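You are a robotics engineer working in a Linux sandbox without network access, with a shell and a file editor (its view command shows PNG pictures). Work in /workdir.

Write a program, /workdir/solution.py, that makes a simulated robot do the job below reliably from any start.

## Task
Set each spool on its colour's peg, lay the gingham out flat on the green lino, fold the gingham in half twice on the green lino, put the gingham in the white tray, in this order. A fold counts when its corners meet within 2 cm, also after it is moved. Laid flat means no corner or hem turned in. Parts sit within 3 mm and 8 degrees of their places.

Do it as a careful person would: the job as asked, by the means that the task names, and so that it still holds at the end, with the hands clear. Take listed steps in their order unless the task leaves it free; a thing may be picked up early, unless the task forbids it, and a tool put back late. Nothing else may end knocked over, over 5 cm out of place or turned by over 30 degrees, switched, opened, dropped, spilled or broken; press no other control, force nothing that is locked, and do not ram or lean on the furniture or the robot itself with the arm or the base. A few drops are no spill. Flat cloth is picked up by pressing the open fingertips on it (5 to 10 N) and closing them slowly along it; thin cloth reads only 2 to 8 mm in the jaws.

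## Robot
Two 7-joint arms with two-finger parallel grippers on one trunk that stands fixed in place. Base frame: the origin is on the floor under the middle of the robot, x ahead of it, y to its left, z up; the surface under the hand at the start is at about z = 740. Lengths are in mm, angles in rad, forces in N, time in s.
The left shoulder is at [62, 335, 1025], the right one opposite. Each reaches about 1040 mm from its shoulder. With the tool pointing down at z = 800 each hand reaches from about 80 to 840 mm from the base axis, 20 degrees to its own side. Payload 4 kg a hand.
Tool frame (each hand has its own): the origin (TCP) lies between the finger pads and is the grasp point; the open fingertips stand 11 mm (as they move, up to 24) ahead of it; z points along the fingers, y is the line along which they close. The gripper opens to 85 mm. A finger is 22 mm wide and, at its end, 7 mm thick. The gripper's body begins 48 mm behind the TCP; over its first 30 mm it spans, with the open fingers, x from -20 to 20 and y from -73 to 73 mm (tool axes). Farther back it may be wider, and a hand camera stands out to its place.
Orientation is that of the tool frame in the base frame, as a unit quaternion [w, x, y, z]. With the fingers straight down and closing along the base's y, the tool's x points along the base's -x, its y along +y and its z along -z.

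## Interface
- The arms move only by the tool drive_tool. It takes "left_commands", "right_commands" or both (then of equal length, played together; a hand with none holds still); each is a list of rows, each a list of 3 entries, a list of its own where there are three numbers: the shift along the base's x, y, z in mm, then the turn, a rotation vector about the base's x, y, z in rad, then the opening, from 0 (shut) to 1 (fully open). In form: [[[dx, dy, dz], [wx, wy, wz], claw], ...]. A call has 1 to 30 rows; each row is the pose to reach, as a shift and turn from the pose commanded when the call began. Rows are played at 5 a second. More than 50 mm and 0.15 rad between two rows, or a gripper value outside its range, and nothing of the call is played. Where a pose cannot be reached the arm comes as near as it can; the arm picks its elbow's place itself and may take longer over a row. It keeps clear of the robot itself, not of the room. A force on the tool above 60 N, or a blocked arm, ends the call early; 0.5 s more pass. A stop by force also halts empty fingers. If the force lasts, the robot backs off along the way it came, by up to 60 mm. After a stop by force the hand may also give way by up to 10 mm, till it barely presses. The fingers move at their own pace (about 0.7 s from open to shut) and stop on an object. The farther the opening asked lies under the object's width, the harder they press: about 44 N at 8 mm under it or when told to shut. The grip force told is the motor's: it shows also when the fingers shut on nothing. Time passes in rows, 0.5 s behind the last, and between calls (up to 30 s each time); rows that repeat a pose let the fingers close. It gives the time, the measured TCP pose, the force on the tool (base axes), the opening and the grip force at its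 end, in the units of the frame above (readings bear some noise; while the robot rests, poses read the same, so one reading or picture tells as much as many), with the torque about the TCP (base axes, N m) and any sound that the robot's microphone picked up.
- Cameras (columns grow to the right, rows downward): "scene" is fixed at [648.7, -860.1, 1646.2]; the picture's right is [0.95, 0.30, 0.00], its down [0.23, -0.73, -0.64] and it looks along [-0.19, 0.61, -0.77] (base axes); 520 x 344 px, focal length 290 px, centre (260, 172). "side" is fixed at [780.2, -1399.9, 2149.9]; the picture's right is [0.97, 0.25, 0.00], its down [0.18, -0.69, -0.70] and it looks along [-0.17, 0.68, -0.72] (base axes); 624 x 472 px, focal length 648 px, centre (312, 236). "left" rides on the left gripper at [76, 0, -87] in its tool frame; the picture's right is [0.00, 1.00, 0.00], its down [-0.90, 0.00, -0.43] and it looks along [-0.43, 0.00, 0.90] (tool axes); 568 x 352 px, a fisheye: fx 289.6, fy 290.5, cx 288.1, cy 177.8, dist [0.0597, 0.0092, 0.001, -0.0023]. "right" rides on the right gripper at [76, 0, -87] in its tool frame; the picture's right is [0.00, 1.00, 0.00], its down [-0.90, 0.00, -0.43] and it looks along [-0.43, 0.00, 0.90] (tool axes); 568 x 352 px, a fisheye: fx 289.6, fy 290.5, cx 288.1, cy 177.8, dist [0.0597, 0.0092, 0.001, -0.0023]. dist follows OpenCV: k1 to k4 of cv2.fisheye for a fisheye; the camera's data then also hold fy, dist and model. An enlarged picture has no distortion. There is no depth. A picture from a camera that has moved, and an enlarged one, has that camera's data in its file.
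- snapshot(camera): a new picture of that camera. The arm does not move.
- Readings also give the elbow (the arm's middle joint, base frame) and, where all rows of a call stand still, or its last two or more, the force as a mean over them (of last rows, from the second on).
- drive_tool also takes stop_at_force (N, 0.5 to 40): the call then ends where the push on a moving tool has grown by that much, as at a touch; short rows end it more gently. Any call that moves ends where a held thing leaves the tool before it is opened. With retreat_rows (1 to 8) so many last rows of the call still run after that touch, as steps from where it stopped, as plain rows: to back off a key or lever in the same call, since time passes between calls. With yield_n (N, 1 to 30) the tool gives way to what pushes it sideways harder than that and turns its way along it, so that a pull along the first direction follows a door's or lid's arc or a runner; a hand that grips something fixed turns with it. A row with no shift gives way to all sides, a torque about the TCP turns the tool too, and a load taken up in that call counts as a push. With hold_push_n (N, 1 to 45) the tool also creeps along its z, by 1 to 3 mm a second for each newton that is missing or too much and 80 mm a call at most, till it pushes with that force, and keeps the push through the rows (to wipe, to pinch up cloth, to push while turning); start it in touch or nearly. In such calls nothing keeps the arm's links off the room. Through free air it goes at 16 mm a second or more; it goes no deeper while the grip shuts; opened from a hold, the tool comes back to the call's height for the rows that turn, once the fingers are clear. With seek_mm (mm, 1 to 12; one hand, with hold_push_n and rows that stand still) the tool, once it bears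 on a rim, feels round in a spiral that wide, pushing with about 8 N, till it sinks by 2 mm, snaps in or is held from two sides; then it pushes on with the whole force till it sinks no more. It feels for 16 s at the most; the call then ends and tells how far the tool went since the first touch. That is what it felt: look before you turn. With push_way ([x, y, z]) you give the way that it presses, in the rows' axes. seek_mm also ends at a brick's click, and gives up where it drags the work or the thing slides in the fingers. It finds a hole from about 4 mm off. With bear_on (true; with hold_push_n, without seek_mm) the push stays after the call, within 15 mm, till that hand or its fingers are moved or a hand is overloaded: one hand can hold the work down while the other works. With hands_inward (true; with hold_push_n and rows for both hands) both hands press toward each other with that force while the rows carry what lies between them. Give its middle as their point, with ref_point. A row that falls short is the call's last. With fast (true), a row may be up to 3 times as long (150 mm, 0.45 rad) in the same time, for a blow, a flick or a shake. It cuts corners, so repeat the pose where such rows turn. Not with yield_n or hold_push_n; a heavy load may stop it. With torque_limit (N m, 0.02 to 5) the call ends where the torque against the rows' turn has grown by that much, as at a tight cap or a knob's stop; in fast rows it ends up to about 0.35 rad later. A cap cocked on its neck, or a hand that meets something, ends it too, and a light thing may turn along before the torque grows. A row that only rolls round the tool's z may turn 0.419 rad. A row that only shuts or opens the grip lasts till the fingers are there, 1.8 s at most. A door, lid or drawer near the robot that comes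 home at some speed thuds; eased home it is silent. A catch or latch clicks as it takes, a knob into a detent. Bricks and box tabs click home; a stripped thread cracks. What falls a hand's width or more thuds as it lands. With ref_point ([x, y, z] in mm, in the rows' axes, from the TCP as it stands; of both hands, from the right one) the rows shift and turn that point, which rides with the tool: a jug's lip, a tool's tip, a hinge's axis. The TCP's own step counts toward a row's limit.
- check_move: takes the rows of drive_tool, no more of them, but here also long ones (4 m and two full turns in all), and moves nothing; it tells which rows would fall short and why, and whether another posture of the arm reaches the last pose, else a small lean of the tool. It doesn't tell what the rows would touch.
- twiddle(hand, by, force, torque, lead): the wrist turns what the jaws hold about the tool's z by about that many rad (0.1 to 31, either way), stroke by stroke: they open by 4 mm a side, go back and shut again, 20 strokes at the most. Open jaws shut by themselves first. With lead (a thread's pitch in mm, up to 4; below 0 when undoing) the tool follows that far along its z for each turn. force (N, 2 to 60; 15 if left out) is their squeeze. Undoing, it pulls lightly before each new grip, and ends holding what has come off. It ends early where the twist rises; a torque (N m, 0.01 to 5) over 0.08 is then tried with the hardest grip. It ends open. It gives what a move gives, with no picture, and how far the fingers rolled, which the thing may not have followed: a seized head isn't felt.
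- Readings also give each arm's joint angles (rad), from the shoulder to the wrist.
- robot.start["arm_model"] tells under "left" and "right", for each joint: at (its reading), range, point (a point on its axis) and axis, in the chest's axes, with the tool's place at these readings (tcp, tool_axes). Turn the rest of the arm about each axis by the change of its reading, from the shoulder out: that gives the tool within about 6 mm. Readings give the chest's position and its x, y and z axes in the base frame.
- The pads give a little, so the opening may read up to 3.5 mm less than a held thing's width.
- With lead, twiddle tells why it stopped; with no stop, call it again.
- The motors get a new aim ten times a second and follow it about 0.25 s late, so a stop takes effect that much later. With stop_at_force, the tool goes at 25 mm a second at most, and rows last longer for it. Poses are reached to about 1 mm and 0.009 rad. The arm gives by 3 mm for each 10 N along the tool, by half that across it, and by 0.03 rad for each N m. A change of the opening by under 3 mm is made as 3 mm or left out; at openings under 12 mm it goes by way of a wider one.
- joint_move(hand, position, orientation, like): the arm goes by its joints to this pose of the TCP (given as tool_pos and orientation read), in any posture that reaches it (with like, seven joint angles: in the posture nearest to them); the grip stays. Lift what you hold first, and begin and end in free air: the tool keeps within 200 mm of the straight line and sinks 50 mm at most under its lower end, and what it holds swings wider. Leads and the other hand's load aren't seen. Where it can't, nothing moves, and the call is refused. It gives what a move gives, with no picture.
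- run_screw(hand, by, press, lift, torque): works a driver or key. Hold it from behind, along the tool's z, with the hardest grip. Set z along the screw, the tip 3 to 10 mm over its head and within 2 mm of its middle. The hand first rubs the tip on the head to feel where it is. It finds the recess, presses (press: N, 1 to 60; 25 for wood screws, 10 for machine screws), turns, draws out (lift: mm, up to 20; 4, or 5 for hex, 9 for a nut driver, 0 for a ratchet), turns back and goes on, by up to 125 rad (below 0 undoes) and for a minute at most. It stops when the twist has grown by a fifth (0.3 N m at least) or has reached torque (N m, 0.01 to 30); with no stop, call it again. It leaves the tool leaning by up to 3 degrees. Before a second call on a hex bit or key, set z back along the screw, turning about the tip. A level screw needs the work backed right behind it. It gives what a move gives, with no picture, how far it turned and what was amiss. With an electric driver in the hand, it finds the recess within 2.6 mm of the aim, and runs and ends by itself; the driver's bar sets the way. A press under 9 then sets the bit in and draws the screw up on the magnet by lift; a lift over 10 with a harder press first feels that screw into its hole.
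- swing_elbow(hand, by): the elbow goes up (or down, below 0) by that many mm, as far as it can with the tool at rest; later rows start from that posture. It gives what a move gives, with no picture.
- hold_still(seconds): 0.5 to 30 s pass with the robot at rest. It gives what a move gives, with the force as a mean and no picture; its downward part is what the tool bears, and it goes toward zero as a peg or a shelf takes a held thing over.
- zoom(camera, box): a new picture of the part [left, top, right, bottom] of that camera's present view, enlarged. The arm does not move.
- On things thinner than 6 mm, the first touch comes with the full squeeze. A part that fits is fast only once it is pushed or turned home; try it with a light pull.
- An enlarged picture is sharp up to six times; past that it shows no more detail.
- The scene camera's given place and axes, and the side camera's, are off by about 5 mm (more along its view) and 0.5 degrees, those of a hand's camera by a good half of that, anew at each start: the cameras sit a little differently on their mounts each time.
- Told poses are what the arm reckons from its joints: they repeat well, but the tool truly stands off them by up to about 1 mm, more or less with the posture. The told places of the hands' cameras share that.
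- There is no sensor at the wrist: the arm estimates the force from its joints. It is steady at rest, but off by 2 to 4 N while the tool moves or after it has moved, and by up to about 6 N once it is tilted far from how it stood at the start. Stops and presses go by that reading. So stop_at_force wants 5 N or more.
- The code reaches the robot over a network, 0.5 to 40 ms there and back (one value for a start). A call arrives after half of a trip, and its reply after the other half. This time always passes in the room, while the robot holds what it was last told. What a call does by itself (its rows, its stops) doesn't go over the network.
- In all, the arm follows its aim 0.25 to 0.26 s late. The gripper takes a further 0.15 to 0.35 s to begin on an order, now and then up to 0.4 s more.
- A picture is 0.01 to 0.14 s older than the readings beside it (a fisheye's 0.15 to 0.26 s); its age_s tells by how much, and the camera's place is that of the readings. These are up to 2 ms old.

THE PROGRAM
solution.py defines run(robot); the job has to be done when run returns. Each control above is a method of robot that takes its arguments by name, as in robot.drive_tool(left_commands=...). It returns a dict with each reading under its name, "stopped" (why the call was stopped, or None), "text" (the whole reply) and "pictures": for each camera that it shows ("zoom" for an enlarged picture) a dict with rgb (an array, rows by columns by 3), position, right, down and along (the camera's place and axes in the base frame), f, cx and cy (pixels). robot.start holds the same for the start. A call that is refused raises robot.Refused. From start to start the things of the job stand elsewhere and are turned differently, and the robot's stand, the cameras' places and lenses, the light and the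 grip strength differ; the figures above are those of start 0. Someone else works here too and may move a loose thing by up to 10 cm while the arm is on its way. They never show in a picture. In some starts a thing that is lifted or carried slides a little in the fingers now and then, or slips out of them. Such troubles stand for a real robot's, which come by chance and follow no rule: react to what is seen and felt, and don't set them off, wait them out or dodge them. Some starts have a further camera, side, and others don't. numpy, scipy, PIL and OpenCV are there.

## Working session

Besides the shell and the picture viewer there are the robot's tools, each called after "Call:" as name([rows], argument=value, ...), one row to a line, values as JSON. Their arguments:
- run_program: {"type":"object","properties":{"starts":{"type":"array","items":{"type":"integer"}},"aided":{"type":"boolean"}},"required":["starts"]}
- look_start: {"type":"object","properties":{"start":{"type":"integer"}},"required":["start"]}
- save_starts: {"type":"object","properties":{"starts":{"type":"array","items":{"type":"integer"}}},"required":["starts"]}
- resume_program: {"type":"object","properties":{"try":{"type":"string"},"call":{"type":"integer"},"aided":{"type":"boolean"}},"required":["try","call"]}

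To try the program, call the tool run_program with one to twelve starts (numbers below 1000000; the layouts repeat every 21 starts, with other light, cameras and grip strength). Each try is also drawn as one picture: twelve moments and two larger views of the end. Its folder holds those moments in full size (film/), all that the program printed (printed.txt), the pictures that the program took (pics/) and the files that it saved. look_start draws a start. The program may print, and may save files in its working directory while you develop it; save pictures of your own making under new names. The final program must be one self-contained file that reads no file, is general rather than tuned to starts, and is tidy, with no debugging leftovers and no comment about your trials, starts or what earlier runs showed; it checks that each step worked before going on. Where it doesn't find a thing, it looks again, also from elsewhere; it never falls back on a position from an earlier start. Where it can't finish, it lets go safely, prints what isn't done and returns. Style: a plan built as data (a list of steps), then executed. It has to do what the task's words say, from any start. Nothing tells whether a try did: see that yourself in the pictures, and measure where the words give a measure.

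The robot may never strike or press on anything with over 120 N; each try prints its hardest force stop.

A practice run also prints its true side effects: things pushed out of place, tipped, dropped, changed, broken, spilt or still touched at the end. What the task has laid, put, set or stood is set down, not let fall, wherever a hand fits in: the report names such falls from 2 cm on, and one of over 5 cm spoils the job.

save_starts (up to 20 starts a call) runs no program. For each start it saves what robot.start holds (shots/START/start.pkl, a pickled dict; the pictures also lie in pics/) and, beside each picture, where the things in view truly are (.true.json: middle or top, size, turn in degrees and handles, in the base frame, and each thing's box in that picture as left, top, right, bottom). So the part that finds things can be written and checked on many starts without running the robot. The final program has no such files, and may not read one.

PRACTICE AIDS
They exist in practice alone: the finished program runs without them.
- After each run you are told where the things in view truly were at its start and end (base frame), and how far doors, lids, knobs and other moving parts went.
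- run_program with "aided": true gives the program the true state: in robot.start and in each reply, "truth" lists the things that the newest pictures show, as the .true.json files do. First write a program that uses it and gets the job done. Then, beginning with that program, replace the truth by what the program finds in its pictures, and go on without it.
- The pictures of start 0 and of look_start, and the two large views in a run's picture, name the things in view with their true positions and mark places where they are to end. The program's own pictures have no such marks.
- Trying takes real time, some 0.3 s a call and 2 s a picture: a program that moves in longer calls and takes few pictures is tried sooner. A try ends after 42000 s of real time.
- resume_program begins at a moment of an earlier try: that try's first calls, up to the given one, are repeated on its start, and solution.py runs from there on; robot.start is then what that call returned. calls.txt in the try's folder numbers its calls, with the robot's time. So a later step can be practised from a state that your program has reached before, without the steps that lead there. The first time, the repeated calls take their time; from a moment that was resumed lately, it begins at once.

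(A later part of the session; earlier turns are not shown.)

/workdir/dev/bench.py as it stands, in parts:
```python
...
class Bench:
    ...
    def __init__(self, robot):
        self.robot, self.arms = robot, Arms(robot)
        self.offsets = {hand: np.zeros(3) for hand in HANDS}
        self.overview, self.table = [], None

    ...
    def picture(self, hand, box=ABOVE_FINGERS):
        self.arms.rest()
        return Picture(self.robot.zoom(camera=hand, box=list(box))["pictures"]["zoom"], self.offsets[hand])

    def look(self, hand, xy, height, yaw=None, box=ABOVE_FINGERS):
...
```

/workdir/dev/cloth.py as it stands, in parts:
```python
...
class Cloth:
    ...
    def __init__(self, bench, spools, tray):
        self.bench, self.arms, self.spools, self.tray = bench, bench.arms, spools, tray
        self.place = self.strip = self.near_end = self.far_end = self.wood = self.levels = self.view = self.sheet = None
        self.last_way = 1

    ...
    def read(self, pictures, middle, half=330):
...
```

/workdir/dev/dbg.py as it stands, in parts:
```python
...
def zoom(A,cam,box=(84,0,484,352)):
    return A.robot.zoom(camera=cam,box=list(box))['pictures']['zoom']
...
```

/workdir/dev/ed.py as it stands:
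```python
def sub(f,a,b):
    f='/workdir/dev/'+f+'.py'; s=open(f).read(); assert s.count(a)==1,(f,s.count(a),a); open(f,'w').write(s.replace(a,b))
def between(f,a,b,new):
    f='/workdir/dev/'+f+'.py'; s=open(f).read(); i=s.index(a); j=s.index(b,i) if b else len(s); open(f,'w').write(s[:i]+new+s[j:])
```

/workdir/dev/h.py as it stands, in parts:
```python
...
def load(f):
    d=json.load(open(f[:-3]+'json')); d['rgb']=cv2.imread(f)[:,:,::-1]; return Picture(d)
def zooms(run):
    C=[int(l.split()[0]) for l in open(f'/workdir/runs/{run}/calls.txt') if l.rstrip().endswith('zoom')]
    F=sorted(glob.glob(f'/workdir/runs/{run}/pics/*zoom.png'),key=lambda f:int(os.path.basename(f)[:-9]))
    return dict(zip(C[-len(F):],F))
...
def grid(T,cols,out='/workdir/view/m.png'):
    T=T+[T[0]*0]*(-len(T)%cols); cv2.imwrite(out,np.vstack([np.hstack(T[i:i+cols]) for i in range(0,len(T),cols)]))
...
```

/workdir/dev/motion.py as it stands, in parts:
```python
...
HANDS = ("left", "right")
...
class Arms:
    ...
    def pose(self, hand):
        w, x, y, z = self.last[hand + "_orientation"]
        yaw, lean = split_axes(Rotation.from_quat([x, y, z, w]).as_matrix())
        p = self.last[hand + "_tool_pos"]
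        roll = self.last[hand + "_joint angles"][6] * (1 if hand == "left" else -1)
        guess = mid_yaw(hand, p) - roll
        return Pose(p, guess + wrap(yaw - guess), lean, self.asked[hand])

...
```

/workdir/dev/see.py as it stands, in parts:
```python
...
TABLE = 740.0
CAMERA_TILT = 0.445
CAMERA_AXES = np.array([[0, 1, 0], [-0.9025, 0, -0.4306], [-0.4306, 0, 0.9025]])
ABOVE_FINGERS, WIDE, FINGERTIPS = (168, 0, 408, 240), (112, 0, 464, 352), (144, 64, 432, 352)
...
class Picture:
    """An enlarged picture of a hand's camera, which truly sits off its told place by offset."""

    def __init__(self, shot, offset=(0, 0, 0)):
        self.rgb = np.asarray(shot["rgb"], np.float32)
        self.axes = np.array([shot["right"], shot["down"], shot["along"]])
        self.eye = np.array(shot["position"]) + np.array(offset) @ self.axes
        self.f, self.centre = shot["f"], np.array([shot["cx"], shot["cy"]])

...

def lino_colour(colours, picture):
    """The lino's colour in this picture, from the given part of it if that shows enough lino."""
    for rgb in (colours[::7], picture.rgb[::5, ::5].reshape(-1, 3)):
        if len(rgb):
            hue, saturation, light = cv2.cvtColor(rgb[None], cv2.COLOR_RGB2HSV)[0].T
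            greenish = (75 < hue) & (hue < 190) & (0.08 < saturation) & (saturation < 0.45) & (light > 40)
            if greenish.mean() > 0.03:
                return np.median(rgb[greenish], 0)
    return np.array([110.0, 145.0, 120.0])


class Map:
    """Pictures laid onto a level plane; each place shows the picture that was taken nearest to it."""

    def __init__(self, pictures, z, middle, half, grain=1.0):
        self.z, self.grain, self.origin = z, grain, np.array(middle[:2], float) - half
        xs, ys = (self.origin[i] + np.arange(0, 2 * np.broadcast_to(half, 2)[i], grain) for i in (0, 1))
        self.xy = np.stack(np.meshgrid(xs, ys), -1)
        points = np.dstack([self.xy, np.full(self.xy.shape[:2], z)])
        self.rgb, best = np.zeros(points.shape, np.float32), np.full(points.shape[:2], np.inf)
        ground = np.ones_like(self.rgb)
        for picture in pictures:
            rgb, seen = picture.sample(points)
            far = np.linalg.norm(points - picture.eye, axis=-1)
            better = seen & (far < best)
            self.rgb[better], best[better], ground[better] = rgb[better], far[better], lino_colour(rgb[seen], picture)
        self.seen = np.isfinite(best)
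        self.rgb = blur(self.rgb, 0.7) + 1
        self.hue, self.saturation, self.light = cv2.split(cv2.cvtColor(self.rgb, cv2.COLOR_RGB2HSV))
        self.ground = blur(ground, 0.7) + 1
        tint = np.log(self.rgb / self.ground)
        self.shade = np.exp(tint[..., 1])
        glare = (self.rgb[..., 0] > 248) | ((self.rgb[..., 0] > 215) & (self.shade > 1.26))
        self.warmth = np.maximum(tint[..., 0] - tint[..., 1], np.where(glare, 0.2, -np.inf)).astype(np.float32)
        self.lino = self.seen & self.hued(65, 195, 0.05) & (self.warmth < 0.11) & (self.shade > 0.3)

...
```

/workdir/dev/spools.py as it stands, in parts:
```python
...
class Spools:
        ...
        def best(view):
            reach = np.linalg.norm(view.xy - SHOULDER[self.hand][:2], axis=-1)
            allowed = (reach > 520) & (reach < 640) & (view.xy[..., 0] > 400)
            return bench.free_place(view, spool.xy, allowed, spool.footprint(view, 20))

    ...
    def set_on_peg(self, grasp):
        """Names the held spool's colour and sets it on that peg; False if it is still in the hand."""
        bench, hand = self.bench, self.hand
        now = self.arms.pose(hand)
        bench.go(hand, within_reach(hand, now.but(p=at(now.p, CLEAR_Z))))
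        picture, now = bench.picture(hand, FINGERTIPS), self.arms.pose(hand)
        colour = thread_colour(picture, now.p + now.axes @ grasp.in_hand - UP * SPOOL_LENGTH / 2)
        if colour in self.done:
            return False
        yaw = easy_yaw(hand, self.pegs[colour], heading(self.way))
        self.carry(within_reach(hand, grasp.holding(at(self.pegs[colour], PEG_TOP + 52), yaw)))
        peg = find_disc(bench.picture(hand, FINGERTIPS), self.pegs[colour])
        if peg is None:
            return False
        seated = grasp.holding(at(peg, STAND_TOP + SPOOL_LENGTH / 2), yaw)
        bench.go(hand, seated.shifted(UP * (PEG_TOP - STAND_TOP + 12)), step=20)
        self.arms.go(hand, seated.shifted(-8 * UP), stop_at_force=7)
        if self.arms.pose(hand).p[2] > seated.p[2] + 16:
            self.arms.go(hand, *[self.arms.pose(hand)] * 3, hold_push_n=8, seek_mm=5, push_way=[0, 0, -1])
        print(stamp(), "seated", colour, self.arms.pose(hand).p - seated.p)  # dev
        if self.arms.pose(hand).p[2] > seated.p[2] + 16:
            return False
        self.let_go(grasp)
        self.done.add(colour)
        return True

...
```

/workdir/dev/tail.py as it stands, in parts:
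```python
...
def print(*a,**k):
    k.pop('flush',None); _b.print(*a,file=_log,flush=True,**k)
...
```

```bash
cd /workdir && cat > dev/cast.py <<'E'
exec(open('/workdir/dev/h.py').read())
import collections
seen={}
for d in sorted(glob.glob('/workdir/runs/*_start*')):
    run=os.path.basename(d); s=int(run.split('start')[1])
    if s in seen or not os.path.exists(d+'/calls.txt') or int(run[:3])<80: continue
    try: Z=zooms(run)
    except Exception: continue
    K=sorted(Z)
    if len(K)<6: continue
    out=[]
    for k in K[4:6]:
        im=cv2.imread(Z[k])[:,:,::-1].astype(np.float32); out.append(np.median(im[30:200,200:370].reshape(-1,3),0))
    seen[s]=out
for s,o in seen.items():
    print(s,*[f"{c} r/g {c[0]/c[1]:.2f} b/g {c[2]/c[1]:.2f} h{cv2.cvtColor(c[None,None],cv2.COLOR_RGB2HSV)[0,0,0]:.0f} |" for c in o])
E
python3 dev/cast.py; ls shots | wc -l; ls shots/0 shots/0/pics
```

```text
100 [113. 136. 111.] r/g 0.83 b/g 0.82 h115 | [106. 133. 113.] r/g 0.80 b/g 0.85 h136 |
101 [138. 163. 135.] r/g 0.85 b/g 0.83 h114 | [125. 147. 121.] r/g 0.85 b/g 0.82 h111 |
102 [123. 153. 128.] r/g 0.80 b/g 0.84 h130 | [115. 144. 118.] r/g 0.80 b/g 0.82 h126 |
103 [111. 135. 110.] r/g 0.82 b/g 0.81 h118 | [117. 145. 120.] r/g 0.81 b/g 0.83 h126 |
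104 [128. 152. 127.] r/g 0.84 b/g 0.84 h118 | [169. 194. 162.] r/g 0.87 b/g 0.84 h107 |
105 [137. 166. 141.] r/g 0.83 b/g 0.85 h128 | [175. 202. 166.] r/g 0.87 b/g 0.82 h105 |
106 [111. 135. 112.] r/g 0.82 b/g 0.83 h122 | [104. 126. 105.] r/g 0.83 b/g 0.83 h123 |
107 [144. 161. 133.] r/g 0.89 b/g 0.83 h96 | [141. 157. 123.] r/g 0.90 b/g 0.78 h88 |
108 [121. 143. 112.] r/g 0.85 b/g 0.78 h103 | [123. 142. 109.] r/g 0.87 b/g 0.77 h95 |
109 [111. 133. 112.] r/g 0.83 b/g 0.84 h123 | [122. 149. 125.] r/g 0.82 b/g 0.84 h127 |
110 [110. 140. 119.] r/g 0.79 b/g 0.85 h138 | [112. 138. 112.] r/g 0.81 b/g 0.81 h120 |
111 [156. 167. 127.] r/g 0.93 b/g 0.76 h76 | [137. 148. 115.] r/g 0.93 b/g 0.78 h80 |
8 [218. 181. 146.] r/g 1.20 b/g 0.81 h29 | [252. 213. 169.] r/g 1.18 b/g 0.79 h32 |
112 [127. 153. 128.] r/g 0.83 b/g 0.84 h122 | [113. 137. 114.] r/g 0.82 b/g 0.83 h122 |
113 [130. 155. 135.] r/g 0.84 b/g 0.87 h132 | [137.  167.5 141. ] r/g 0.82 b/g 0.84 h128 |
114 [152. 174. 136.] r/g 0.87 b/g 0.78 h95 | [156. 183. 148.] r/g 0.85 b/g 0.81 h106 |
115 [128. 150. 126.] r/g 0.85 b/g 0.84 h115 | [120. 142. 114.] r/g 0.85 b/g 0.80 h107 |
116 [155. 180. 149.] r/g 0.86 b/g 0.83 h108 | [157. 182. 149.] r/g 0.86 b/g 0.82 h105 |
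117 [123. 148. 123.] r/g 0.83 b/g 0.83 h120 | [120. 144. 122.] r/g 0.83 b/g 0.85 h125 |
118 [107. 125.  99.] r/g 0.86 b/g 0.79 h102 | [ 97. 115.  91.] r/g 0.84 b/g 0.79 h105 |
119 [124. 155. 130.] r/g 0.80 b/g 0.84 h132 | [116. 150. 130.] r/g 0.77 b/g 0.87 h145 |
120 [112. 130. 100.] r/g 0.86 b/g 0.77 h96 | [120. 137. 105.] r/g 0.88 b/g 0.77 h92 |
121 [114. 135. 107.] r/g 0.84 b/g 0.79 h105 | [102. 141. 120.] r/g 0.72 b/g 0.85 h148 |
122 [134. 164. 144.] r/g 0.82 b/g 0.88 h140 | [134. 163. 141.] r/g 0.82 b/g 0.87 h134 |
123 [127. 147. 118.] r/g 0.86 b/g 0.80 h101 | [128. 151. 124.] r/g 0.85 b/g 0.82 h111 |
124 [128. 149. 122.] r/g 0.86 b/g 0.82 h107 | [139. 160. 133.] r/g 0.87 b/g 0.83 h107 |
125 [116. 140. 119.] r/g 0.83 b/g 0.85 h128 | [ 85. 101.  86.] r/g 0.84 b/g 0.85 h124 |
126 [136. 155. 125.] r/g 0.88 b/g 0.81 h98 | [146. 148. 113.] r/g 0.99 b/g 0.76 h63 |
127 [102. 124. 101.] r/g 0.82 b/g 0.81 h117 | [129. 150. 122.] r/g 0.86 b/g 0.81 h105 |
128 [155. 180. 144.] r/g 0.86 b/g 0.80 h102 | [163. 187. 147.] r/g 0.87 b/g 0.79 h96 |
129 [113. 134. 109.] r/g 0.84 b/g 0.81 h110 | [138. 163. 134.] r/g 0.85 b/g 0.82 h112 |
130 [ 82. 103.  90.] r/g 0.80 b/g 0.87 h143 | [106. 129. 111.] r/g 0.82 b/g 0.86 h133 |
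131 [106. 134. 117.] r/g 0.79 b/g 0.87 h144 | [111. 135. 114.] r/g 0.82 b/g 0.84 h128 |
132 [127. 152. 126.] r/g 0.84 b/g 0.83 h118 | [102. 123. 103.] r/g 0.83 b/g 0.84 h123 |
133 [105. 128. 111.] r/g 0.82 b/g 0.87 h136 | [ 96. 117. 104.] r/g 0.82 b/g 0.89 h143 |
134 [120. 141. 116.] r/g 0.85 b/g 0.82 h110 | [142. 164. 135.] r/g 0.87 b/g 0.82 h106 |
135 [131. 157. 132.] r/g 0.83 b/g 0.84 h122 | [131. 159. 134.] r/g 0.82 b/g 0.84 h126 |
40
shots/0:
pics
start.pkl

shots/0/pics:
000_left.json
000_left.png
000_left.true.json
000_right.json
000_right.png
000_right.true.json
000_scene.json
000_scene.png
000_scene.true.json
000_side.json
000_side.png
000_side.true.json
```

```bash
cd /workdir && python3 - <<'E'
exec(open('dev/ed.py').read())
between('see','def lino_colour(colours, picture):','class Map:','''def lino_colour(*samples):
    """The lino's colour in the first of these sets of colours that shows enough of it."""
    for rgb in samples:
        red, green, blue = rgb.T
        greenish = (green > 0.54 * (red + blue)) & (abs(red / (green + 1) - 0.85) < 0.23) & (abs(blue / (green + 1) - 0.8) < 0.17)
        if (greenish & (green > 40)).sum() > 0.03 * len(rgb):
            return np.median(rgb[greenish & (green > 40)], 0)
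    return LINO


def white_balance(rgb):
    """The gains that take the colour cast out of a camera, from a picture that shows the lino."""
    gains = LINO / lino_colour(np.asarray(rgb, np.float32)[::3, ::3].reshape(-1, 3))
    return gains / gains.min()


''')
sub('see','''            self.rgb[better], best[better], ground[better] = rgb[better], far[better], lino_colour(rgb[seen], picture)
''','''            self.rgb[better], best[better] = rgb[better], far[better]
            ground[better] = lino_colour(rgb[seen][::7], picture.rgb[::5, ::5].reshape(-1, 3))
''')
sub('see','''    def __init__(self, shot, offset=(0, 0, 0)):
        self.rgb = np.asarray(shot["rgb"], np.float32)
''','''    def __init__(self, shot, offset, gains):
        self.rgb = np.minimum(shot["rgb"] * gains, 255).astype(np.float32)
''')
sub('see','''CAMERA_TILT = 0.445
''','''LINO = np.array([121.0, 145.0, 120.0])
''')
sub('bench','''        return Picture(self.robot.zoom(camera=hand, box=list(box))["pictures"]["zoom"], self.offsets[hand])
''','''        shot = self.robot.zoom(camera=hand, box=list(box))["pictures"]["zoom"]
        if hand not in self.gains:
            self.gains[hand] = white_balance(shot["rgb"])
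        return Picture(shot, self.offsets[hand], self.gains[hand])
''')
sub('bench','''        self.offsets = {hand: np.zeros(3) for hand in HANDS}
''','''        self.offsets, self.gains = {hand: np.zeros(3) for hand in HANDS}, {}
''')
sub('spools','''        if self.arms.pose(hand).p[2] > seated.p[2] + 16:
            return False
''','''        if self.arms.pose(hand).p[2] > seated.p[2] + 25:
            return False
''')
sub('h','''    d=json.load(open(f[:-3]+'json')); d['rgb']=cv2.imread(f)[:,:,::-1]; return Picture(d)
''','''    d=json.load(open(f[:-3]+'json')); d['rgb']=cv2.imread(f)[:,:,::-1]; return Picture(d,(0,0,0),gains(f,d))
GAINS={}
def gains(f,d):
    run=f.split('/')[3]
    if run not in GAINS:
        Z=zooms(run); K=sorted(Z); GAINS[run]=[white_balance(cv2.imread(Z[k])[:,:,::-1]) for k in K[:2]]
    return GAINS[run][d.get('camera',d.get('of',''))=='right']
''')
E
grep -n CAMERA_TILT dev/{see,seecloth,bench,spools,tray,cloth,fold}.py; cat runs/089_start126/pics/008_zoom.json; echo; grep -n "zoom" runs/089_start126/calls.txt | head -3;  for s in 130 133 135; do echo == $s; awk '/== fold the/{p=1} p' runs/089_start$s/log.txt | head -19 | cut -c1-260; done
```

```text
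{"position": [530.6, 329.9, 1238.9], "right": [-1.0, -0.0071, 0.0056], "down": [-0.0057, 0.9788, 0.2046], "along": [-0.007, 0.2045, -0.9788], "f": 372.0, "cx": 284.0, "cy": 287.3, "age_s": 0.236}
5:5 22.1 s zoom
7:7 23.1 s zoom
10:10 30.3 s zoom
== 130
[631 t1164] == fold the gingham in half
[635 t1176] pinched l[683, -59, 787] w2.3 r[349, -56, 788] w2.3 [[700, 106, 741], [345, 116, 743], [345, -225, 744], [696, -215, 754]] 0.88
[638 t1181] hang l[674, -236, 973] w1.9 r[342, -240, 974] w2.3 [[693, -243, 781], [338, -242, 774], [345, -254, 776], [688, -277, 804]] 0.09
[639 t1185] laid [11, 23, 349, 351, 357, 359] l[679, 30, 771] w2.3 r[341, 30, 772] w2.3 [[688, -141, 749], [331, -140, 741], [339, -144, 748], [689, -119, 756]] 0.49
[648 t1196] see [([330, 60], 0.78, 181), ([689, 54], 0.72, 164), ([324, -124], 0.57, 4), ([685, -133], 0.46, 2)] 0.5
[648 t1196] FOLD deeper [-0.8  0.9] broader [-3.2  7.1] flaw 5.1 miss [11, 23, 349, 351, 357, 360] [[684, -131, 749], [327, -121, 741], [335, -125, 747], [686, -110, 757]] 0.5
[648 t1196] == fold it in half again
[652 t1210]   NOT OK {'left': (array([510.,  46., 793.]), 4.68, array([-0. , -0.3]), array([509.,  48., 790.]), 4.69, [0.461, 0.759, 0.103, 1.702, -0.602, 0.654, -1.456]), 'right': (array([ 506., -121.,  793.]), 1.55, array([0. , 0.3]), array([ 505., -121.,  7
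[652 t1210] pinched l[509, 48, 790] w3.4 r[505, -121, 790] w0.4 [[684, -111, 749], [336, -114, 741], [346, -119, 747], [682, -91, 757]] 0.47
could not fold it in half again: the cloth is not in the fingers
[659 t1231] trailed l[675, 148, 800] w3.4 [[480, 33, 747], [494, 26, 747], [518, 28, 741], [478, 61, 753]] 0.23
[663 t1240] == lay the gingham out flat
[668 t1247] see [([705, 162], 0.55, 230), ([664, -10], 0.15, 151), ([482, 27], 0.07, 6)] 0.24
  sheet [199.2 203.9 207.2 131.8] 23.2 0.248
  var 0
[672 t1256]  close [([701, 158], 0.5, 224)] 
[676 t1264] pinched l[656, 162, 790] w1.5 [[482, 40, 747], [496, 33, 746], [520, 33, 741], [486, 70, 755]] 0.23
[679 t1277] trailed l[676, 148, 800] w1.5 [[554, 52, 741], [508, 12, 744], [534, -11, 755], [642, -30, 741]] 0.28
[682 t1281] see [([476, -2], 0.36, 35)] 0.28
== 133
[592 t1055] == fold the gingham in half
[596 t1068] pinched l[682, -94, 787] w1.9 r[347, -90, 788] w2.4 [[692, -261, 741], [340, -260, 746], [344, 80, 744], [692, 67, 749]] 0.89
[599 t1073] hang l[674, -236, 976] w1.9 r[342, -240, 976] w2.4 [[692, -257, 785], [340, -252, 778], [336, -241, 777], [683, -231, 786]] 0.06
[600 t1077] laid [8, 9, 355, 355, 356, 356] l[680, 30, 772] w1.9 r[340, 31, 771] w2.4 [[688, -144, 746], [333, -143, 749], [332, -142, 741], [688, -136, 741]] 0.5
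[609 t1088] see [([691, 60], 0.86, 179), ([332, -127], 0.79, 2), ([329, 60], 0.78, 183), ([694, -128], 0.76, 7)] 0.51
[609 t1088] FOLD deeper [ 1.6 -0.5] broader [0.2 2.4] flaw 6.5 miss [8, 8, 355, 356, 356, 357] [[688, -125, 746], [333, -125, 749], [332, -123, 741], [689, -119, 741]] 0.51
[609 t1088] == fold it in half again
[613 t1103] pinched l[511, 49, 792] w2.7 r[513, -122, 789] w1.9 [[673, -122, 744], [353, -126, 748], [351, -126, 741], [683, -109, 741]] 0.47
[618 t1110] hang l[737, 88, 967] w2.7 r[737, -86, 967] w1.9 [[749, -87, 779], [741, -86, 778], [673, 1, 742], [767, 42, 741]] 0.1
[619 t1114] laid [1, 61, 90, 91, 148, 149] l[469, 87, 771] w2.7 r[469, -86, 771] w1.9 [[631, -85, 742], [631, -84, 741], [682, -10, 742], [695, 50, 741]] 0.31
[628 t1127] see [([615, -95], 0.81, 6), ([449, 95], 0.39, 240), ([688, 38], 0.36, 6), ([443, -91], 0.25, 167)] 0.32
[628 t1127] FOLD deeper [53.7 48.9] broader [-6.1 47.6] flaw 48.5 miss [2, 61, 93, 94, 150, 152] [[611, -91, 742], [610, -92, 741], [668, -18, 742], [683, 41, 741]] 0.32
could not fold it in half again: the corners do not meet
[632 t1139] == lay the gingham out flat
[637 t1146] see [([614, -96], 0.81, 6), ([690, 39], 0.48, 7), ([449, 94], 0.29, 240), ([449, -97], 0.08, 161)] 0.32
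  sheet [230.6 241.3 231.8 189.1] 50.7 0.337
  var 3
[641 t1155]  close [([613, -95], 0.79, 4)] 
[645 t1163] pinched r[604, -50, 787] w4.1 [[613, -67, 741], [611, -64, 741], [670, -34, 742], [686, 22, 741]] 0.29
== 135
[626 t1201] == fold the gingham in half
[630 t1214] pinched l[670, -50, 785] w2.9 r[334, -47, 789] w2.3 [[683, 117, 746], [332, 123, 749], [325, -218, 741], [680, -219, 741]] 0.91
[633 t1219] hang l[675, -236, 975] w2.9 r[340, -239, 976] w2.3 [[683, -223, 781], [339, -231, 777], [335, -248, 776], [685, -266, 782]] 0.1
[634 t1223] laid [3, 8, 354, 354, 355, 355] l[679, 30, 771] w2.9 r[340, 30, 771] w2.3 [[686, -141, 741], [331, -138, 741], [331, -144, 747], [685, -144, 742]] 0.48
[643 t1234] see [([686, 62], 0.81, 184), ([687, -127], 0.81, 2), ([328, 62], 0.78, 183), ([327, -127], 0.76, 5)] 0.5
[643 t1234] FOLD deeper [0.3 1.9] broader [-2.   1.1] flaw 5.1 miss [3, 8, 354, 354, 354, 354] [[686, -122, 741], [332, -121, 741], [332, -127, 747], [686, -125, 742]] 0.5
[643 t1234] == fold it in half again
[647 t1248] pinched l[508, 51, 788] w3.9 r[508, -122, 791] w3.9 [[668, -125, 741], [349, -124, 741], [349, -129, 747], [667, -128, 742]] 0.45
[652 t1254] hang l[669, 142, 965] w3.9 r[669, -32, 966] w3.9 [[661, -33, 776], [660, -31, 776], [653, -35, 778], [695, -33, 780]] 0.06
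[653 t1258] laid [3, 5, 6, 10, 11, 12] l[400, 143, 772] w3.6 r[400, -32, 772] w4.7 [[565, -35, 743], [562, -31, 742], [553, -37, 741], [563, -37, 744]] 0.24
[662 t1272] see [([548, 151], 0.85, 182), ([363, 151], 0.81, 254), ([545, -39], 0.81, 3), ([361, -40], 0.81, 172)] 0.27
[662 t1272] FOLD deeper [7.3 6.9] broader [4.  1.8] flaw 4.6 miss [2, 6, 6, 10, 11, 12] [[545, -36, 743], [542, -31, 742], [533, -38, 741], [543, -37, 744]] 0.27
[662 t1272] == put the gingham in the tray
[669 t1286] FOLD deeper [7.  5.5] broader [4.9 3.1] flaw 4.6 miss [2, 6, 6, 10, 11, 12] [[545, -36, 743], [542, -31, 742], [533, -38, 741], [543, -37, 744]] 0.27
[669 t1286] TRAY over 443 [[545, -36, 743], [542, -31, 742], [533, -38, 741], [543, -37, 744]] 0.27
[673 t1296] pinched r[364, 56, 789] w3.6 [[529, -34, 743], [528, -31, 742], [519, -37, 741], [524, -36, 745]] 0.24
ABORT
```

```bash
cd /workdir && python3 - <<'E'
exec(open('dev/h.py').read())
T=[]
for s,v0,v1,p in ((130,631,648,652),(133,592,609,613),(135,626,643,647)):
    run=f'089_start{s}'; Z=zooms(run)
    for v in (v0,v1):
        im=cv2.imread(f'runs/{run}/v{v}.jpg'); T.append(cv2.resize(im[100:560,100:560],(440,440)))
    f=glob.glob(f'runs/{run}/p{p+2}.jpg')
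    im=cv2.imread(f[0]) if f else np.zeros((330,660,3),np.uint8)
    T+= [cv2.resize(im[:,:330],(440,440)),cv2.resize(im[:,330:],(440,440))]
grid(T,4)
E
ls runs/089_start133/p*.jpg; grep -h "NOT OK" runs/089_start130/log.txt | tail -1 | cut -c250-700
```

```text
runs/089_start133/p613.jpg
, -121.,  790.]), 1.55, [0.272, 0.716, 0.023, 1.813, -0.557, 0.599, -1.389])} stopped in row 1 (right hand): the held thing left the tool; the commanded pose is now the measured one ['stopped in row 1 (right hand): the held thing left the tool; the commanded pose is now the measured one']
```

```bash
cd /workdir && python3 - <<'E'
exec(open('dev/h.py').read())
T=[]
for s,v0,v1,p in ((130,631,648,652),(133,592,609,613),(135,626,643,647)):
    run=f'089_start{s}'; Z=zooms(run)
    for v in (v0,v1):
        im=cv2.imread(f'runs/{run}/v{v}.jpg'); T.append(cv2.resize(im[100:560,100:560],(440,440)))
    f=glob.glob(f'runs/{run}/p{p}.jpg')
    im=cv2.imread(f[0]) if f else np.zeros((330,660,3),np.uint8)
    T+= [cv2.resize(im[:,:330],(440,440)),cv2.resize(im[:,330:],(440,440))]
grid(T,4)
E
```

```text
(no output)
```

View /workdir/view/m.png

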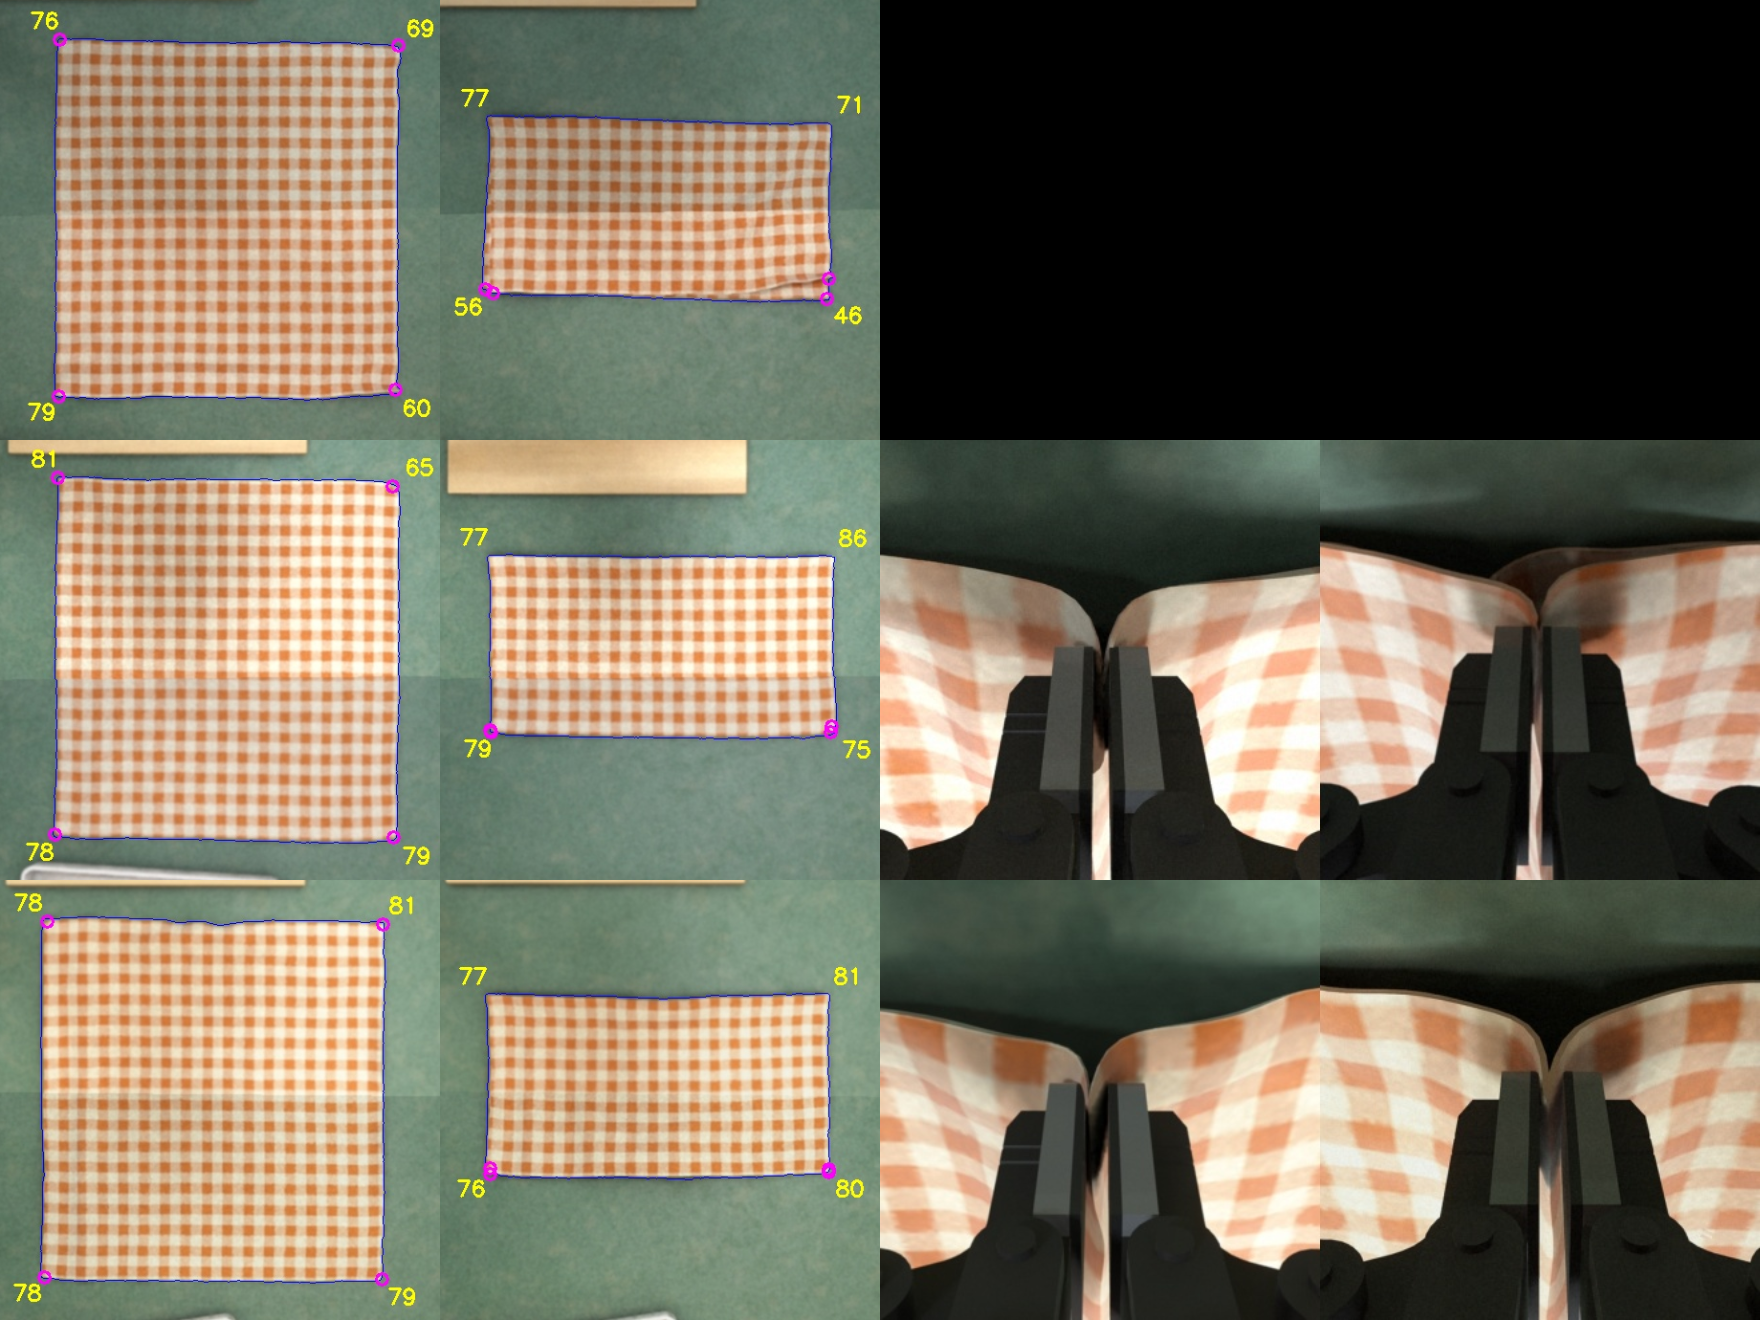

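```bash
cd /workdir && cat > dev/curl.py <<'E'
import sys,re,glob,numpy as np
# corner heights after every fine lay (variant:min side/flaw, z of the true corners over the lino)
for d in sorted(glob.glob(f'/workdir/runs/{sys.argv[1]}_start*'),key=lambda d:int(d.split('start')[-1])):
    out=[]; z=None; var='-'
    for l in open(d+'/log.txt'):
        if ' smoothed [[' in l: T=np.array(eval(l[l.index('[['):l.index(']]')+2])); z=T[:,2]-741
        elif l.startswith('  var'): var=l.split()[1]
        elif l.startswith('  sheet') and z is not None:
            w=l.replace('[',' ').replace(']',' ').split(); s=list(map(float,w[1:5]))
            if float(w[6])>.9: out.append(f"v{var}:{min(s):.0f}/{float(w[5]):.0f}z"+','.join(map(str,z)))
            z=None
    print(d.split('start')[-1],' '.join(out))
E
python3 dev/curl.py 089; python3 dev/rough.py 089 | cut -c1-900
```

```text
124 v1:326/12z3,0,0,0 v2:356/14z0,0,0,0 v3:322/13z3,0,0,0 v2:351/19z0,0,0,0 v3:349/10z5,0,0,2 v4:348/9z0,7,0,0 v5:328/7z0,0,4,8
125 v1:351/6z2,0,0,0 v2:342/5z2,0,0,0 v3:357/6z1,1,0,2 v4:344/6z2,0,0,2 v5:335/5z2,1,0,0 v6:344/5z3,1,0,2 v0:353/4z2,2,0,3 v1:338/5z2,0,0,3 v2:322/6z3,10,1,6 v3:342/5z2,8,0,8 v4:332/6z1,10,1,0 v5:322/8z1,0,0,11
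126 
127 
128 v2:352/37z0,0,5,6 v4:331/14z0,6,4,0
129 v0:344/18z1,1,0,0 v1:343/18z2,1,0,0 v2:346/18z0,0,0,0 v3:327/23z0,0,0,4 v3:354/16z0,7,0,2 v4:355/18z0,5,3,3 v5:354/17z0,5,2,3 v6:355/17z0,4,0,5
130 v6:354/7z0,0,0,0 v0:357/3z0,0,0,0 v1:352/5z1,0,0,0 v2:358/5z0,0,0,0 v3:347/10z0,2,0,0 v6:353/5z0,0,2,0 v0:352/6z0,0,11,0 v1:348/7z0,0,9,0 v2:346/4z0,0,0,0 v3:354/7z0,0,0,2 v6:358/5z0,1,2,13
131 v0:344/28z0,0,0,0 v1:352/8z0,0,0,0 v2:324/5z0,4,0,0 v3:337/8z0,0,2,0 v4:331/9z0,0,0,0 v5:354/14z0,0,3,0 v6:353/7z0,0,1,3 v0:356/6z0,0,0,2 v1:356/5z1,0,0,3 v2:322/7z0,0,1,0 v3:351/8z0,0,1,4 v4:320/7z0,0,2,0 v5:339/7z0,0,0,5 v0:351/13z2,7,5,0 v1:346/6z0,9,6,2 v2:326/10z6,11,7,2 v3:353/8z4,13,8,4 v4:330/14z6,13,10,2 v5:342/9z0,14,8,4
132 v3:349/18z4,0,3,5 v4:336/7z0,0,0,5 v5:342/5z0,0,0,6 v6:354/6z0,0,0,6 v0:352/5z0,0,1,5 v1:330/12z0,0,5,6 v2:339/6z0,0,5,0 v3:352/8z0,0,5,13 v4:329/17z0,0,5,0 v5:335/8z0,0,3,12 v0:353/12z0,0,0,0 v1:332/8z2,0,0,12 v2:345/5z0,8,0,0
133 v2:334/17z2,38,2,0 v3:338/10z2,0,2,0 v4:308/12z2,0,1,0 v5:340/6z2,0,1,0 v6:357/9z4,1,1,0 v0:350/11z3,0,2,0 v1:340/7z3,0,2,0 v2:331/4z1,2,2,0 v3:354/11z4,2,2,0 v4:322/11z1,2,2,0 v6:357/6z0,2,0,7 v0:314/9z0,2,0,7 v1:346/7z0,5,3,7 v2:357/7z0,5,2,8
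134 v0:343/19z0,0,0,0 v1:354/10z0,0,0,0 v2:323/11z0,0,0,2
135 v1:336/7z1,0,3,0 v2:332/6z0,0,4,0 v3:341/5z0,0,4,0 v4:331/5z0,0,4,0 v5:325/7z1,0,2,0 v6:336/5z0,0,5,0 v0:335/5z0,0,3,1 v1:334/9z0,0,4,0 v3:356/5z5,8,1,0
124 [2] Hw2.9(3,44) tr n.41@441 Pw1.6(52,74) tr n.24@437 Pw2.9(20,145) ^438 n.76@396 Pw2.3(21,194) ^439 n.0@285 Pw3.6(13,25) ^267* [52] Pw2.9(25,48) tr n.06@440 Pw2.9(20,187) ^440 n.8@281 Pw2.9(25,43) ^245 [90] pair ^342 [95] pair ^339 [102] pair ^342 [96] pair ^344 [36] Pw3.9(21,56) tr* n.03@236 Pw2.3(8,149) ^260* [36] Pw0.0(22,40) !the cloth is n [35] Pw2.1(16,43) tr n.0@410 Pw2.3(34,82) ^409 n.18@262 Pw2.3(21,49) ^258 [64] Pw2.9(19,161) tr n.23@312 Pw2.3(29,77) ^290 [82] pair ^335 [99] pair ^340 [97] pair ^338 [97] pair ^342 [92] pair !the cloth is n tr [57] pair ^338 [90] Pw2.9(23,238) tr n.03@339 Pw3.1(36,107) ^338 [63] Pw2.9(26,157) tr
125 [27] Hw3.2(48,106) tr n.81@379 Pw2.3(18,129) tr n.79@356 Pw2.1(38,68) ^440 n.77@340 Pw2.8(18,56) ^322 [82] pair ^345 [104] pair ^355 [101] pair ^360 [105] pair ^359 [102] pair ^360 [100] pair ^362 [102] pair ^364 [104] pair ^361 [101] pair ^362 [98] pair ^363 [101] pair ^362 [100] pair ^363 [98] Pw2.8(25,263) tr n.48@449 Pw9.7(23,157) ^438 n.75@299 Pw4.4(2,17) ^258* [44] Pw6.0(34,44) tr n.13@392 Pw1.6(34,135) ^390 n.41@322 Pw9.2(16,46) ^309 [60] Pw2.8(24,152) tr n.07@336 Pw3.2(101,125) ^331 !a pose is out 
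126 
127 
128 [28] Pw2.9(32,141) tr n.45@385 Pw3.8(33,125) ^373 n.0@339 Pw3.5(55,261) ^339 [49] pair ^337 [80] pair !the cloth is n tr [42] Pw2.6(40,271) tr n.0@424 Pw1.9(39,141) !stopped in row tr [32] Pw2.9(51,69) tr n.13@364 Pw2.9(6,98) ^355 [46] Pw2.9(17,119) tr n.43@284 Pw1.9(24,54) ^270 !a pose is out  [60] Pw2.9(82,83) tr n.67@391 Pw2.9(22,47) ^418 n.21@265 Pw2.9(21,84) ^243 [65] Pw2.9(19,196) tr !no second corn tr [39] Hw2.6(34,77) tr !no second corn tr [30] Pw3.2(101,202) tr n.03@227 Pw2.6(7,53) ^297 [33] Pw8.0(12,26) tr n.06@330 Pw1.9(54,162) ^297 [74] pair ^339 [88] pair ^336 [88] pair ^339 [97] pair ^342 [90] pair ^340 [92]
129 [26] Hw8.4(41,98) tr n.0@377 Pw2.0(30,120) !stopped in row [20] Hw3.6(30,43) tr n.19@233 Pw7.2(87,101) tr n.38@320 Pw2.0(4,98) ^440 !no second corn tr [34] pair ^337 [80] pair ^339 [101] pair ^339 [102] pair ^341 [100] pair ^340 [94] pair ^338 [88] pair !the cloth is n tr [43] Pw2.4(16,134) tr n.0@400 Pw3.2(27,107) ^432 n.75@279 Pw2.8(27,35) ^244 [74] pair !the cloth is n tr [42] Pw4.4(16,108) tr n.64@435 Pw2.4(34,263) ^440 n.69@296 Pw2.8(18,89) ^440 !the cloth is n tr [37] Pw4.4(1,127) tr n.56@409 Pw2.4(14,144) ^438 n.82@288 Pw8.8(22,30) ^263 [84] pair ^342 [101] pair ^353 [102] pair ^357 [102] pair ^358 [103] pair ^360
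130 [17] Pw3.4(18,127) tr n.77@241 Pw2.7(24,142) ^199 [85] pair ^338 [103] pair ^338 [102] pair ^340 [99] pair ^341 [104] pair ^341 [98] pair !the cloth is n tr [48] Pw1.9(20,161) tr n.42@450 Pw1.9(24,188) ^440 n.59@273 Pw2.7(21,52) ^243 [90] pair ^338 [103] pair ^336 [100] pair ^342 [99] pair ^337 [96] pair ^339 [101] pair !the cloth is n tr [37] Hw1.5(19,25) tr n.71@279 Pw2.7(22,57) tr n.59@444 Pw3.4(16,227) ^439 n.83@316 Pw2.7(4,27) ^268 [82] pair ^353 [103] pair pair tr [25] Pw1.5(187,193) tr n.01@203 Pw2.3(50,52)
131 [27] Hw3.6(39,93) tr n.66@316 Pw2.4(69,222) tr n.06@304 Pw4.1(19,149) ^281 [68] pair ^319 [96] pair ^337 [100] pair ^338 [95] pair ^339 [95] pair ^339 [92] pair ^335 [99] pair ^338 [100] pair ^336 [101] pair ^339 [99] pair ^337 [93] pair ^341 [99] pair ^338 [93] pair ^337 [97] Pw2.7(34,280) tr n.42@438 Pw2.4(23,135) ^436 n.16@275 Pw2.7(33,47) ^232 [82] pair ^337 [99] pair ^338 [96] pair ^338 [95] pair ^338 [99] pair ^338 [95] pair ^339 [96]
132 [30] Hw2.3(66,110) tr n.77@260 Pw2.0(24,30) tr n.08@375 Pw5.2(60,127) ^371 n.01@345 Pw4.4(23,290) ^374 n.84@282 Pw2.9(20,82) ^231 [61] Pw2.9(21,226) tr n.0@424 Pw3.2(25,173) ^428 n.07@342 Pw2.9(17,218) ^396 n.82@291 Pw3.2(29,35) ^264* [36] Pw3.2(51,54) tr* n.0@261 Pw2.9(46,154) ^211 [85] pair ^337 [99] pair ^355 [101] pair ^358 [101] pair ^359 [104] pair ^362 [103] pair ^360 [100] pair ^363 [100] pair ^361 [103] pair ^360 [98] pair ^364 [100] Pw2.3(16,283) tr n.78@457 Pw2.9(13,199) ^440 n.45@284 Pw2.3(21,45) ^278 [67] pair ^338 [102] pair ^336 [96] pair ^341 [98] pair !the cloth is n tr
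133 [4] Hw1.9(44,56) tr n.81@352 Pw2.4(28,45) tr n.18@304 Pw2.7(77,134) ^284 [86] pair ^335 [98] pair ^349 [100] pair ^356 [99] pair ^358 [100] pair ^357 [103] pair ^361 [103] pair ^358 [101] pair ^362 [99] pair ^362 [103] pair ^361 [98] Pw2.4(22,293) tr n.4@444 Pw2.7(13,151) ^439 n.8@342 Pw2.4(22,31) ^295 [90] pair ^358 [104] pair ^358 [97] pair ^363 [102] pair ^360 [104] pair pair [34] Pw4.1(16,19) tr* n.08@288 Pw3.2(39,42) ^244** [47] Pw2.7(26,53) tr n.8@426 Pw2.7(23,94) ^439* n.01@395 Pw3.5(32,242)
134 [30] Hw3.8(44,112) tr !no second corn tr [28] Pw2.8(24,40) tr n.82@427 Pw2.8(16,103) ^440 n.61@285 Pw2.4(22,47) ^276 [66] pair !the cloth is n tr [38] Pw3.1(12,33) tr* n.0@301 Pw2.8(27,150) ^293* [48] Pw3.1(13,43) tr* n.02@298 Pw2.4(27,45) ^250* [46] Pw2.8(52,171) tr n.39@330 Pw5.2(56,93) ^287 [33] pair !the cloth is n tr [51] Pw2.4(25,184) tr n.09@443 Pw2.8(39,171) ^438 n.08@428 Pw3.1(23,247) ^436 n.03@281 Pw2.4(27,30) ^261 [82] pair ^351 !stopped in row tr [36] Pw3.8(63,80) tr n.24@343 Pw2.8(25,62) ^309* [37] Pw2.8(24,158) tr n.29@236 Pw3.1(27,103) ^255 !a pose is out  [59] Pw3.5(10,223) tr n.21@298 Pw2.1(57,76) ^304 [74] pair ^339 [96] pair ^336 [103] pair ^338 [95] pair ^338
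135 [32] Pw2.9(16,146) tr n.51@432 Pw3.1(18,121) ^436 n.81@284 Pw2.3(18,53) ^275 [58] Pw2.9(16,140) tr n.06@422 Pw2.9(26,171) ^439 n.82@328 Pw2.9(18,65) ^298 [87] pair ^339 !stopped in row tr [44] !a pose is out  [44] Pw2.9(13,82) tr n.81@404 Pw2.9(14,142) ^433 n.83@332 Pw2.3(17,57) ^297 [88] pair ^357 [100] pair ^359 [99] pair ^362 [102] pair ^361 [100] pair ^363 [98] pair ^363 [101] pair ^363 [100] pair ^364 [99] Pw2.9(17,315) tr n.67@443 Pw2.9(15,180) ^439 n.67@307 Pw2.3(18,25) ^276 [87] pair ^359 [104] pair pair pair
```

```bash
cd /workdir && for s in 124 128 129 130 132 134 135; do grep -E "^  var|not in the fingers|thing left" -B0 runs/089_start$s/log.txt | grep -B1 -E "^gingham" | grep -v "^--" | cut -c1-50 | tr '\n' ';'; echo; done; grep -B3 -h "^gingham: the cloth is not in" runs/089_start*/log.txt | grep -E "pinched|taut|trailed" | cut -c1-90; cat > dev/varpics.py <<'E'
exec(open('/workdir/dev/h.py').read())
T=[]
for d in sorted(glob.glob(f'/workdir/runs/{sys.argv[1]}_start*')):
    var=None; pend=False; c=None
    for l in open(d+'/log.txt'):
        m=re.match(r'\[(\d+) t\d+\] see',l)
        if m: c=int(m[1])
        if ' smoothed' in l: pend=True
        elif l.startswith('  var'): var=l.split()[1]
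        elif l.startswith('  sheet'):
            if pend and (len(sys.argv)<3 or var in sys.argv[2]):
                im=cv2.imread(f'{d}/v{c:03d}.jpg')
                if len(im)==660: T.append(cv2.putText(cv2.resize(im[90:570,90:570],(320,320),interpolation=cv2.INTER_AREA),f"{d[-3:]}:{c} v{var}",(2,14),0,.5,(0,0,255),2))
            pend=False
grid(T[:30],6)
E
python3 dev/varpics.py 089 06
```

```text
gingham: the cloth is not in the fingers; looking ;gingham: the cloth is not in the fingers; looking ;
gingham: the cloth is not in the fingers; looking ;[288 t517]   NOT OK {'left': (array([ 205.,  181.,;gingham: stopped in row 19 (right hand): the held ;
[180 t290]   NOT OK {'right': (array([ 310.,   19.;gingham: stopped in row 18 (right hand): the held ;gingham: the cloth is not in the fingers; looking ;gingham: the cloth is not in the fingers; looking ;gingham: the cloth is not in the fingers; looking ;
gingham: the cloth is not in the fingers; looking ;gingham: the cloth is not in the fingers; looking ;
gingham: the cloth is not in the fingers; looking ;
gingham: the cloth is not in the fingers; looking ;gingham: the cloth is not in the fingers; looking ;[442 t899]   NOT OK {'left': (array([402., 129., 8;gingham: stopped in row 24 (right hand): the held ;
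[301 t554]   NOT OK {'left': (array([392., 123., 7;gingham: stopped in row 9 (right hand): the held t;
[393 t756] pinched l[681, 170, 790] w0.0 [[686, 130, 742], [482, 177, 760], [693, 189, 741
[577 t1122] pinched l[354, 187, 789] w2.3 r[360, -151, 788] w0.5 [[322, -152, 741], [350, 
[251 t425] pinched l[617, 118, 788] w2.6 r[631, -164, 786] w0.0 [[346, -189, 741], [686, -
[385 t694] pinched l[392, 46, 787] w2.4 r[404, -290, 788] w0.0 [[350, -296, 742], [373, 55
[455 t853] pinched l[463, 24, 788] w0.0 r[415, -270, 788] w2.8 [[667, 58, 743], [643, -211
[510 t988] taut l[205, 110, 1124] w0.0 r[205, -330, 1125] w2.8 [[222, -340, 773], [196, -3
[356 t614] pinched l[645, 106, 787] w1.1 r[639, -234, 786] w0.0 [[332, 118, 741], [327, -2
[537 t955] pinched l[653, 109, 788] w2.7 r[653, -228, 787] w0.0 [[350, -234, 749], [347, 1
[680 t1280] pinched l[636, 138, 786] w0.0 r[651, -199, 787] w1.6 [[688, 141, 741], [673, -
[236 t423] pinched l[655, 119, 786] w0.0 r[687, -172, 789] w2.4 [[387, 82, 743], [481, -66
[354 t701] pinched l[616, 145, 786] w2.8 r[630, -191, 790] w0.3 [[591, -203, 757], [636, -
```

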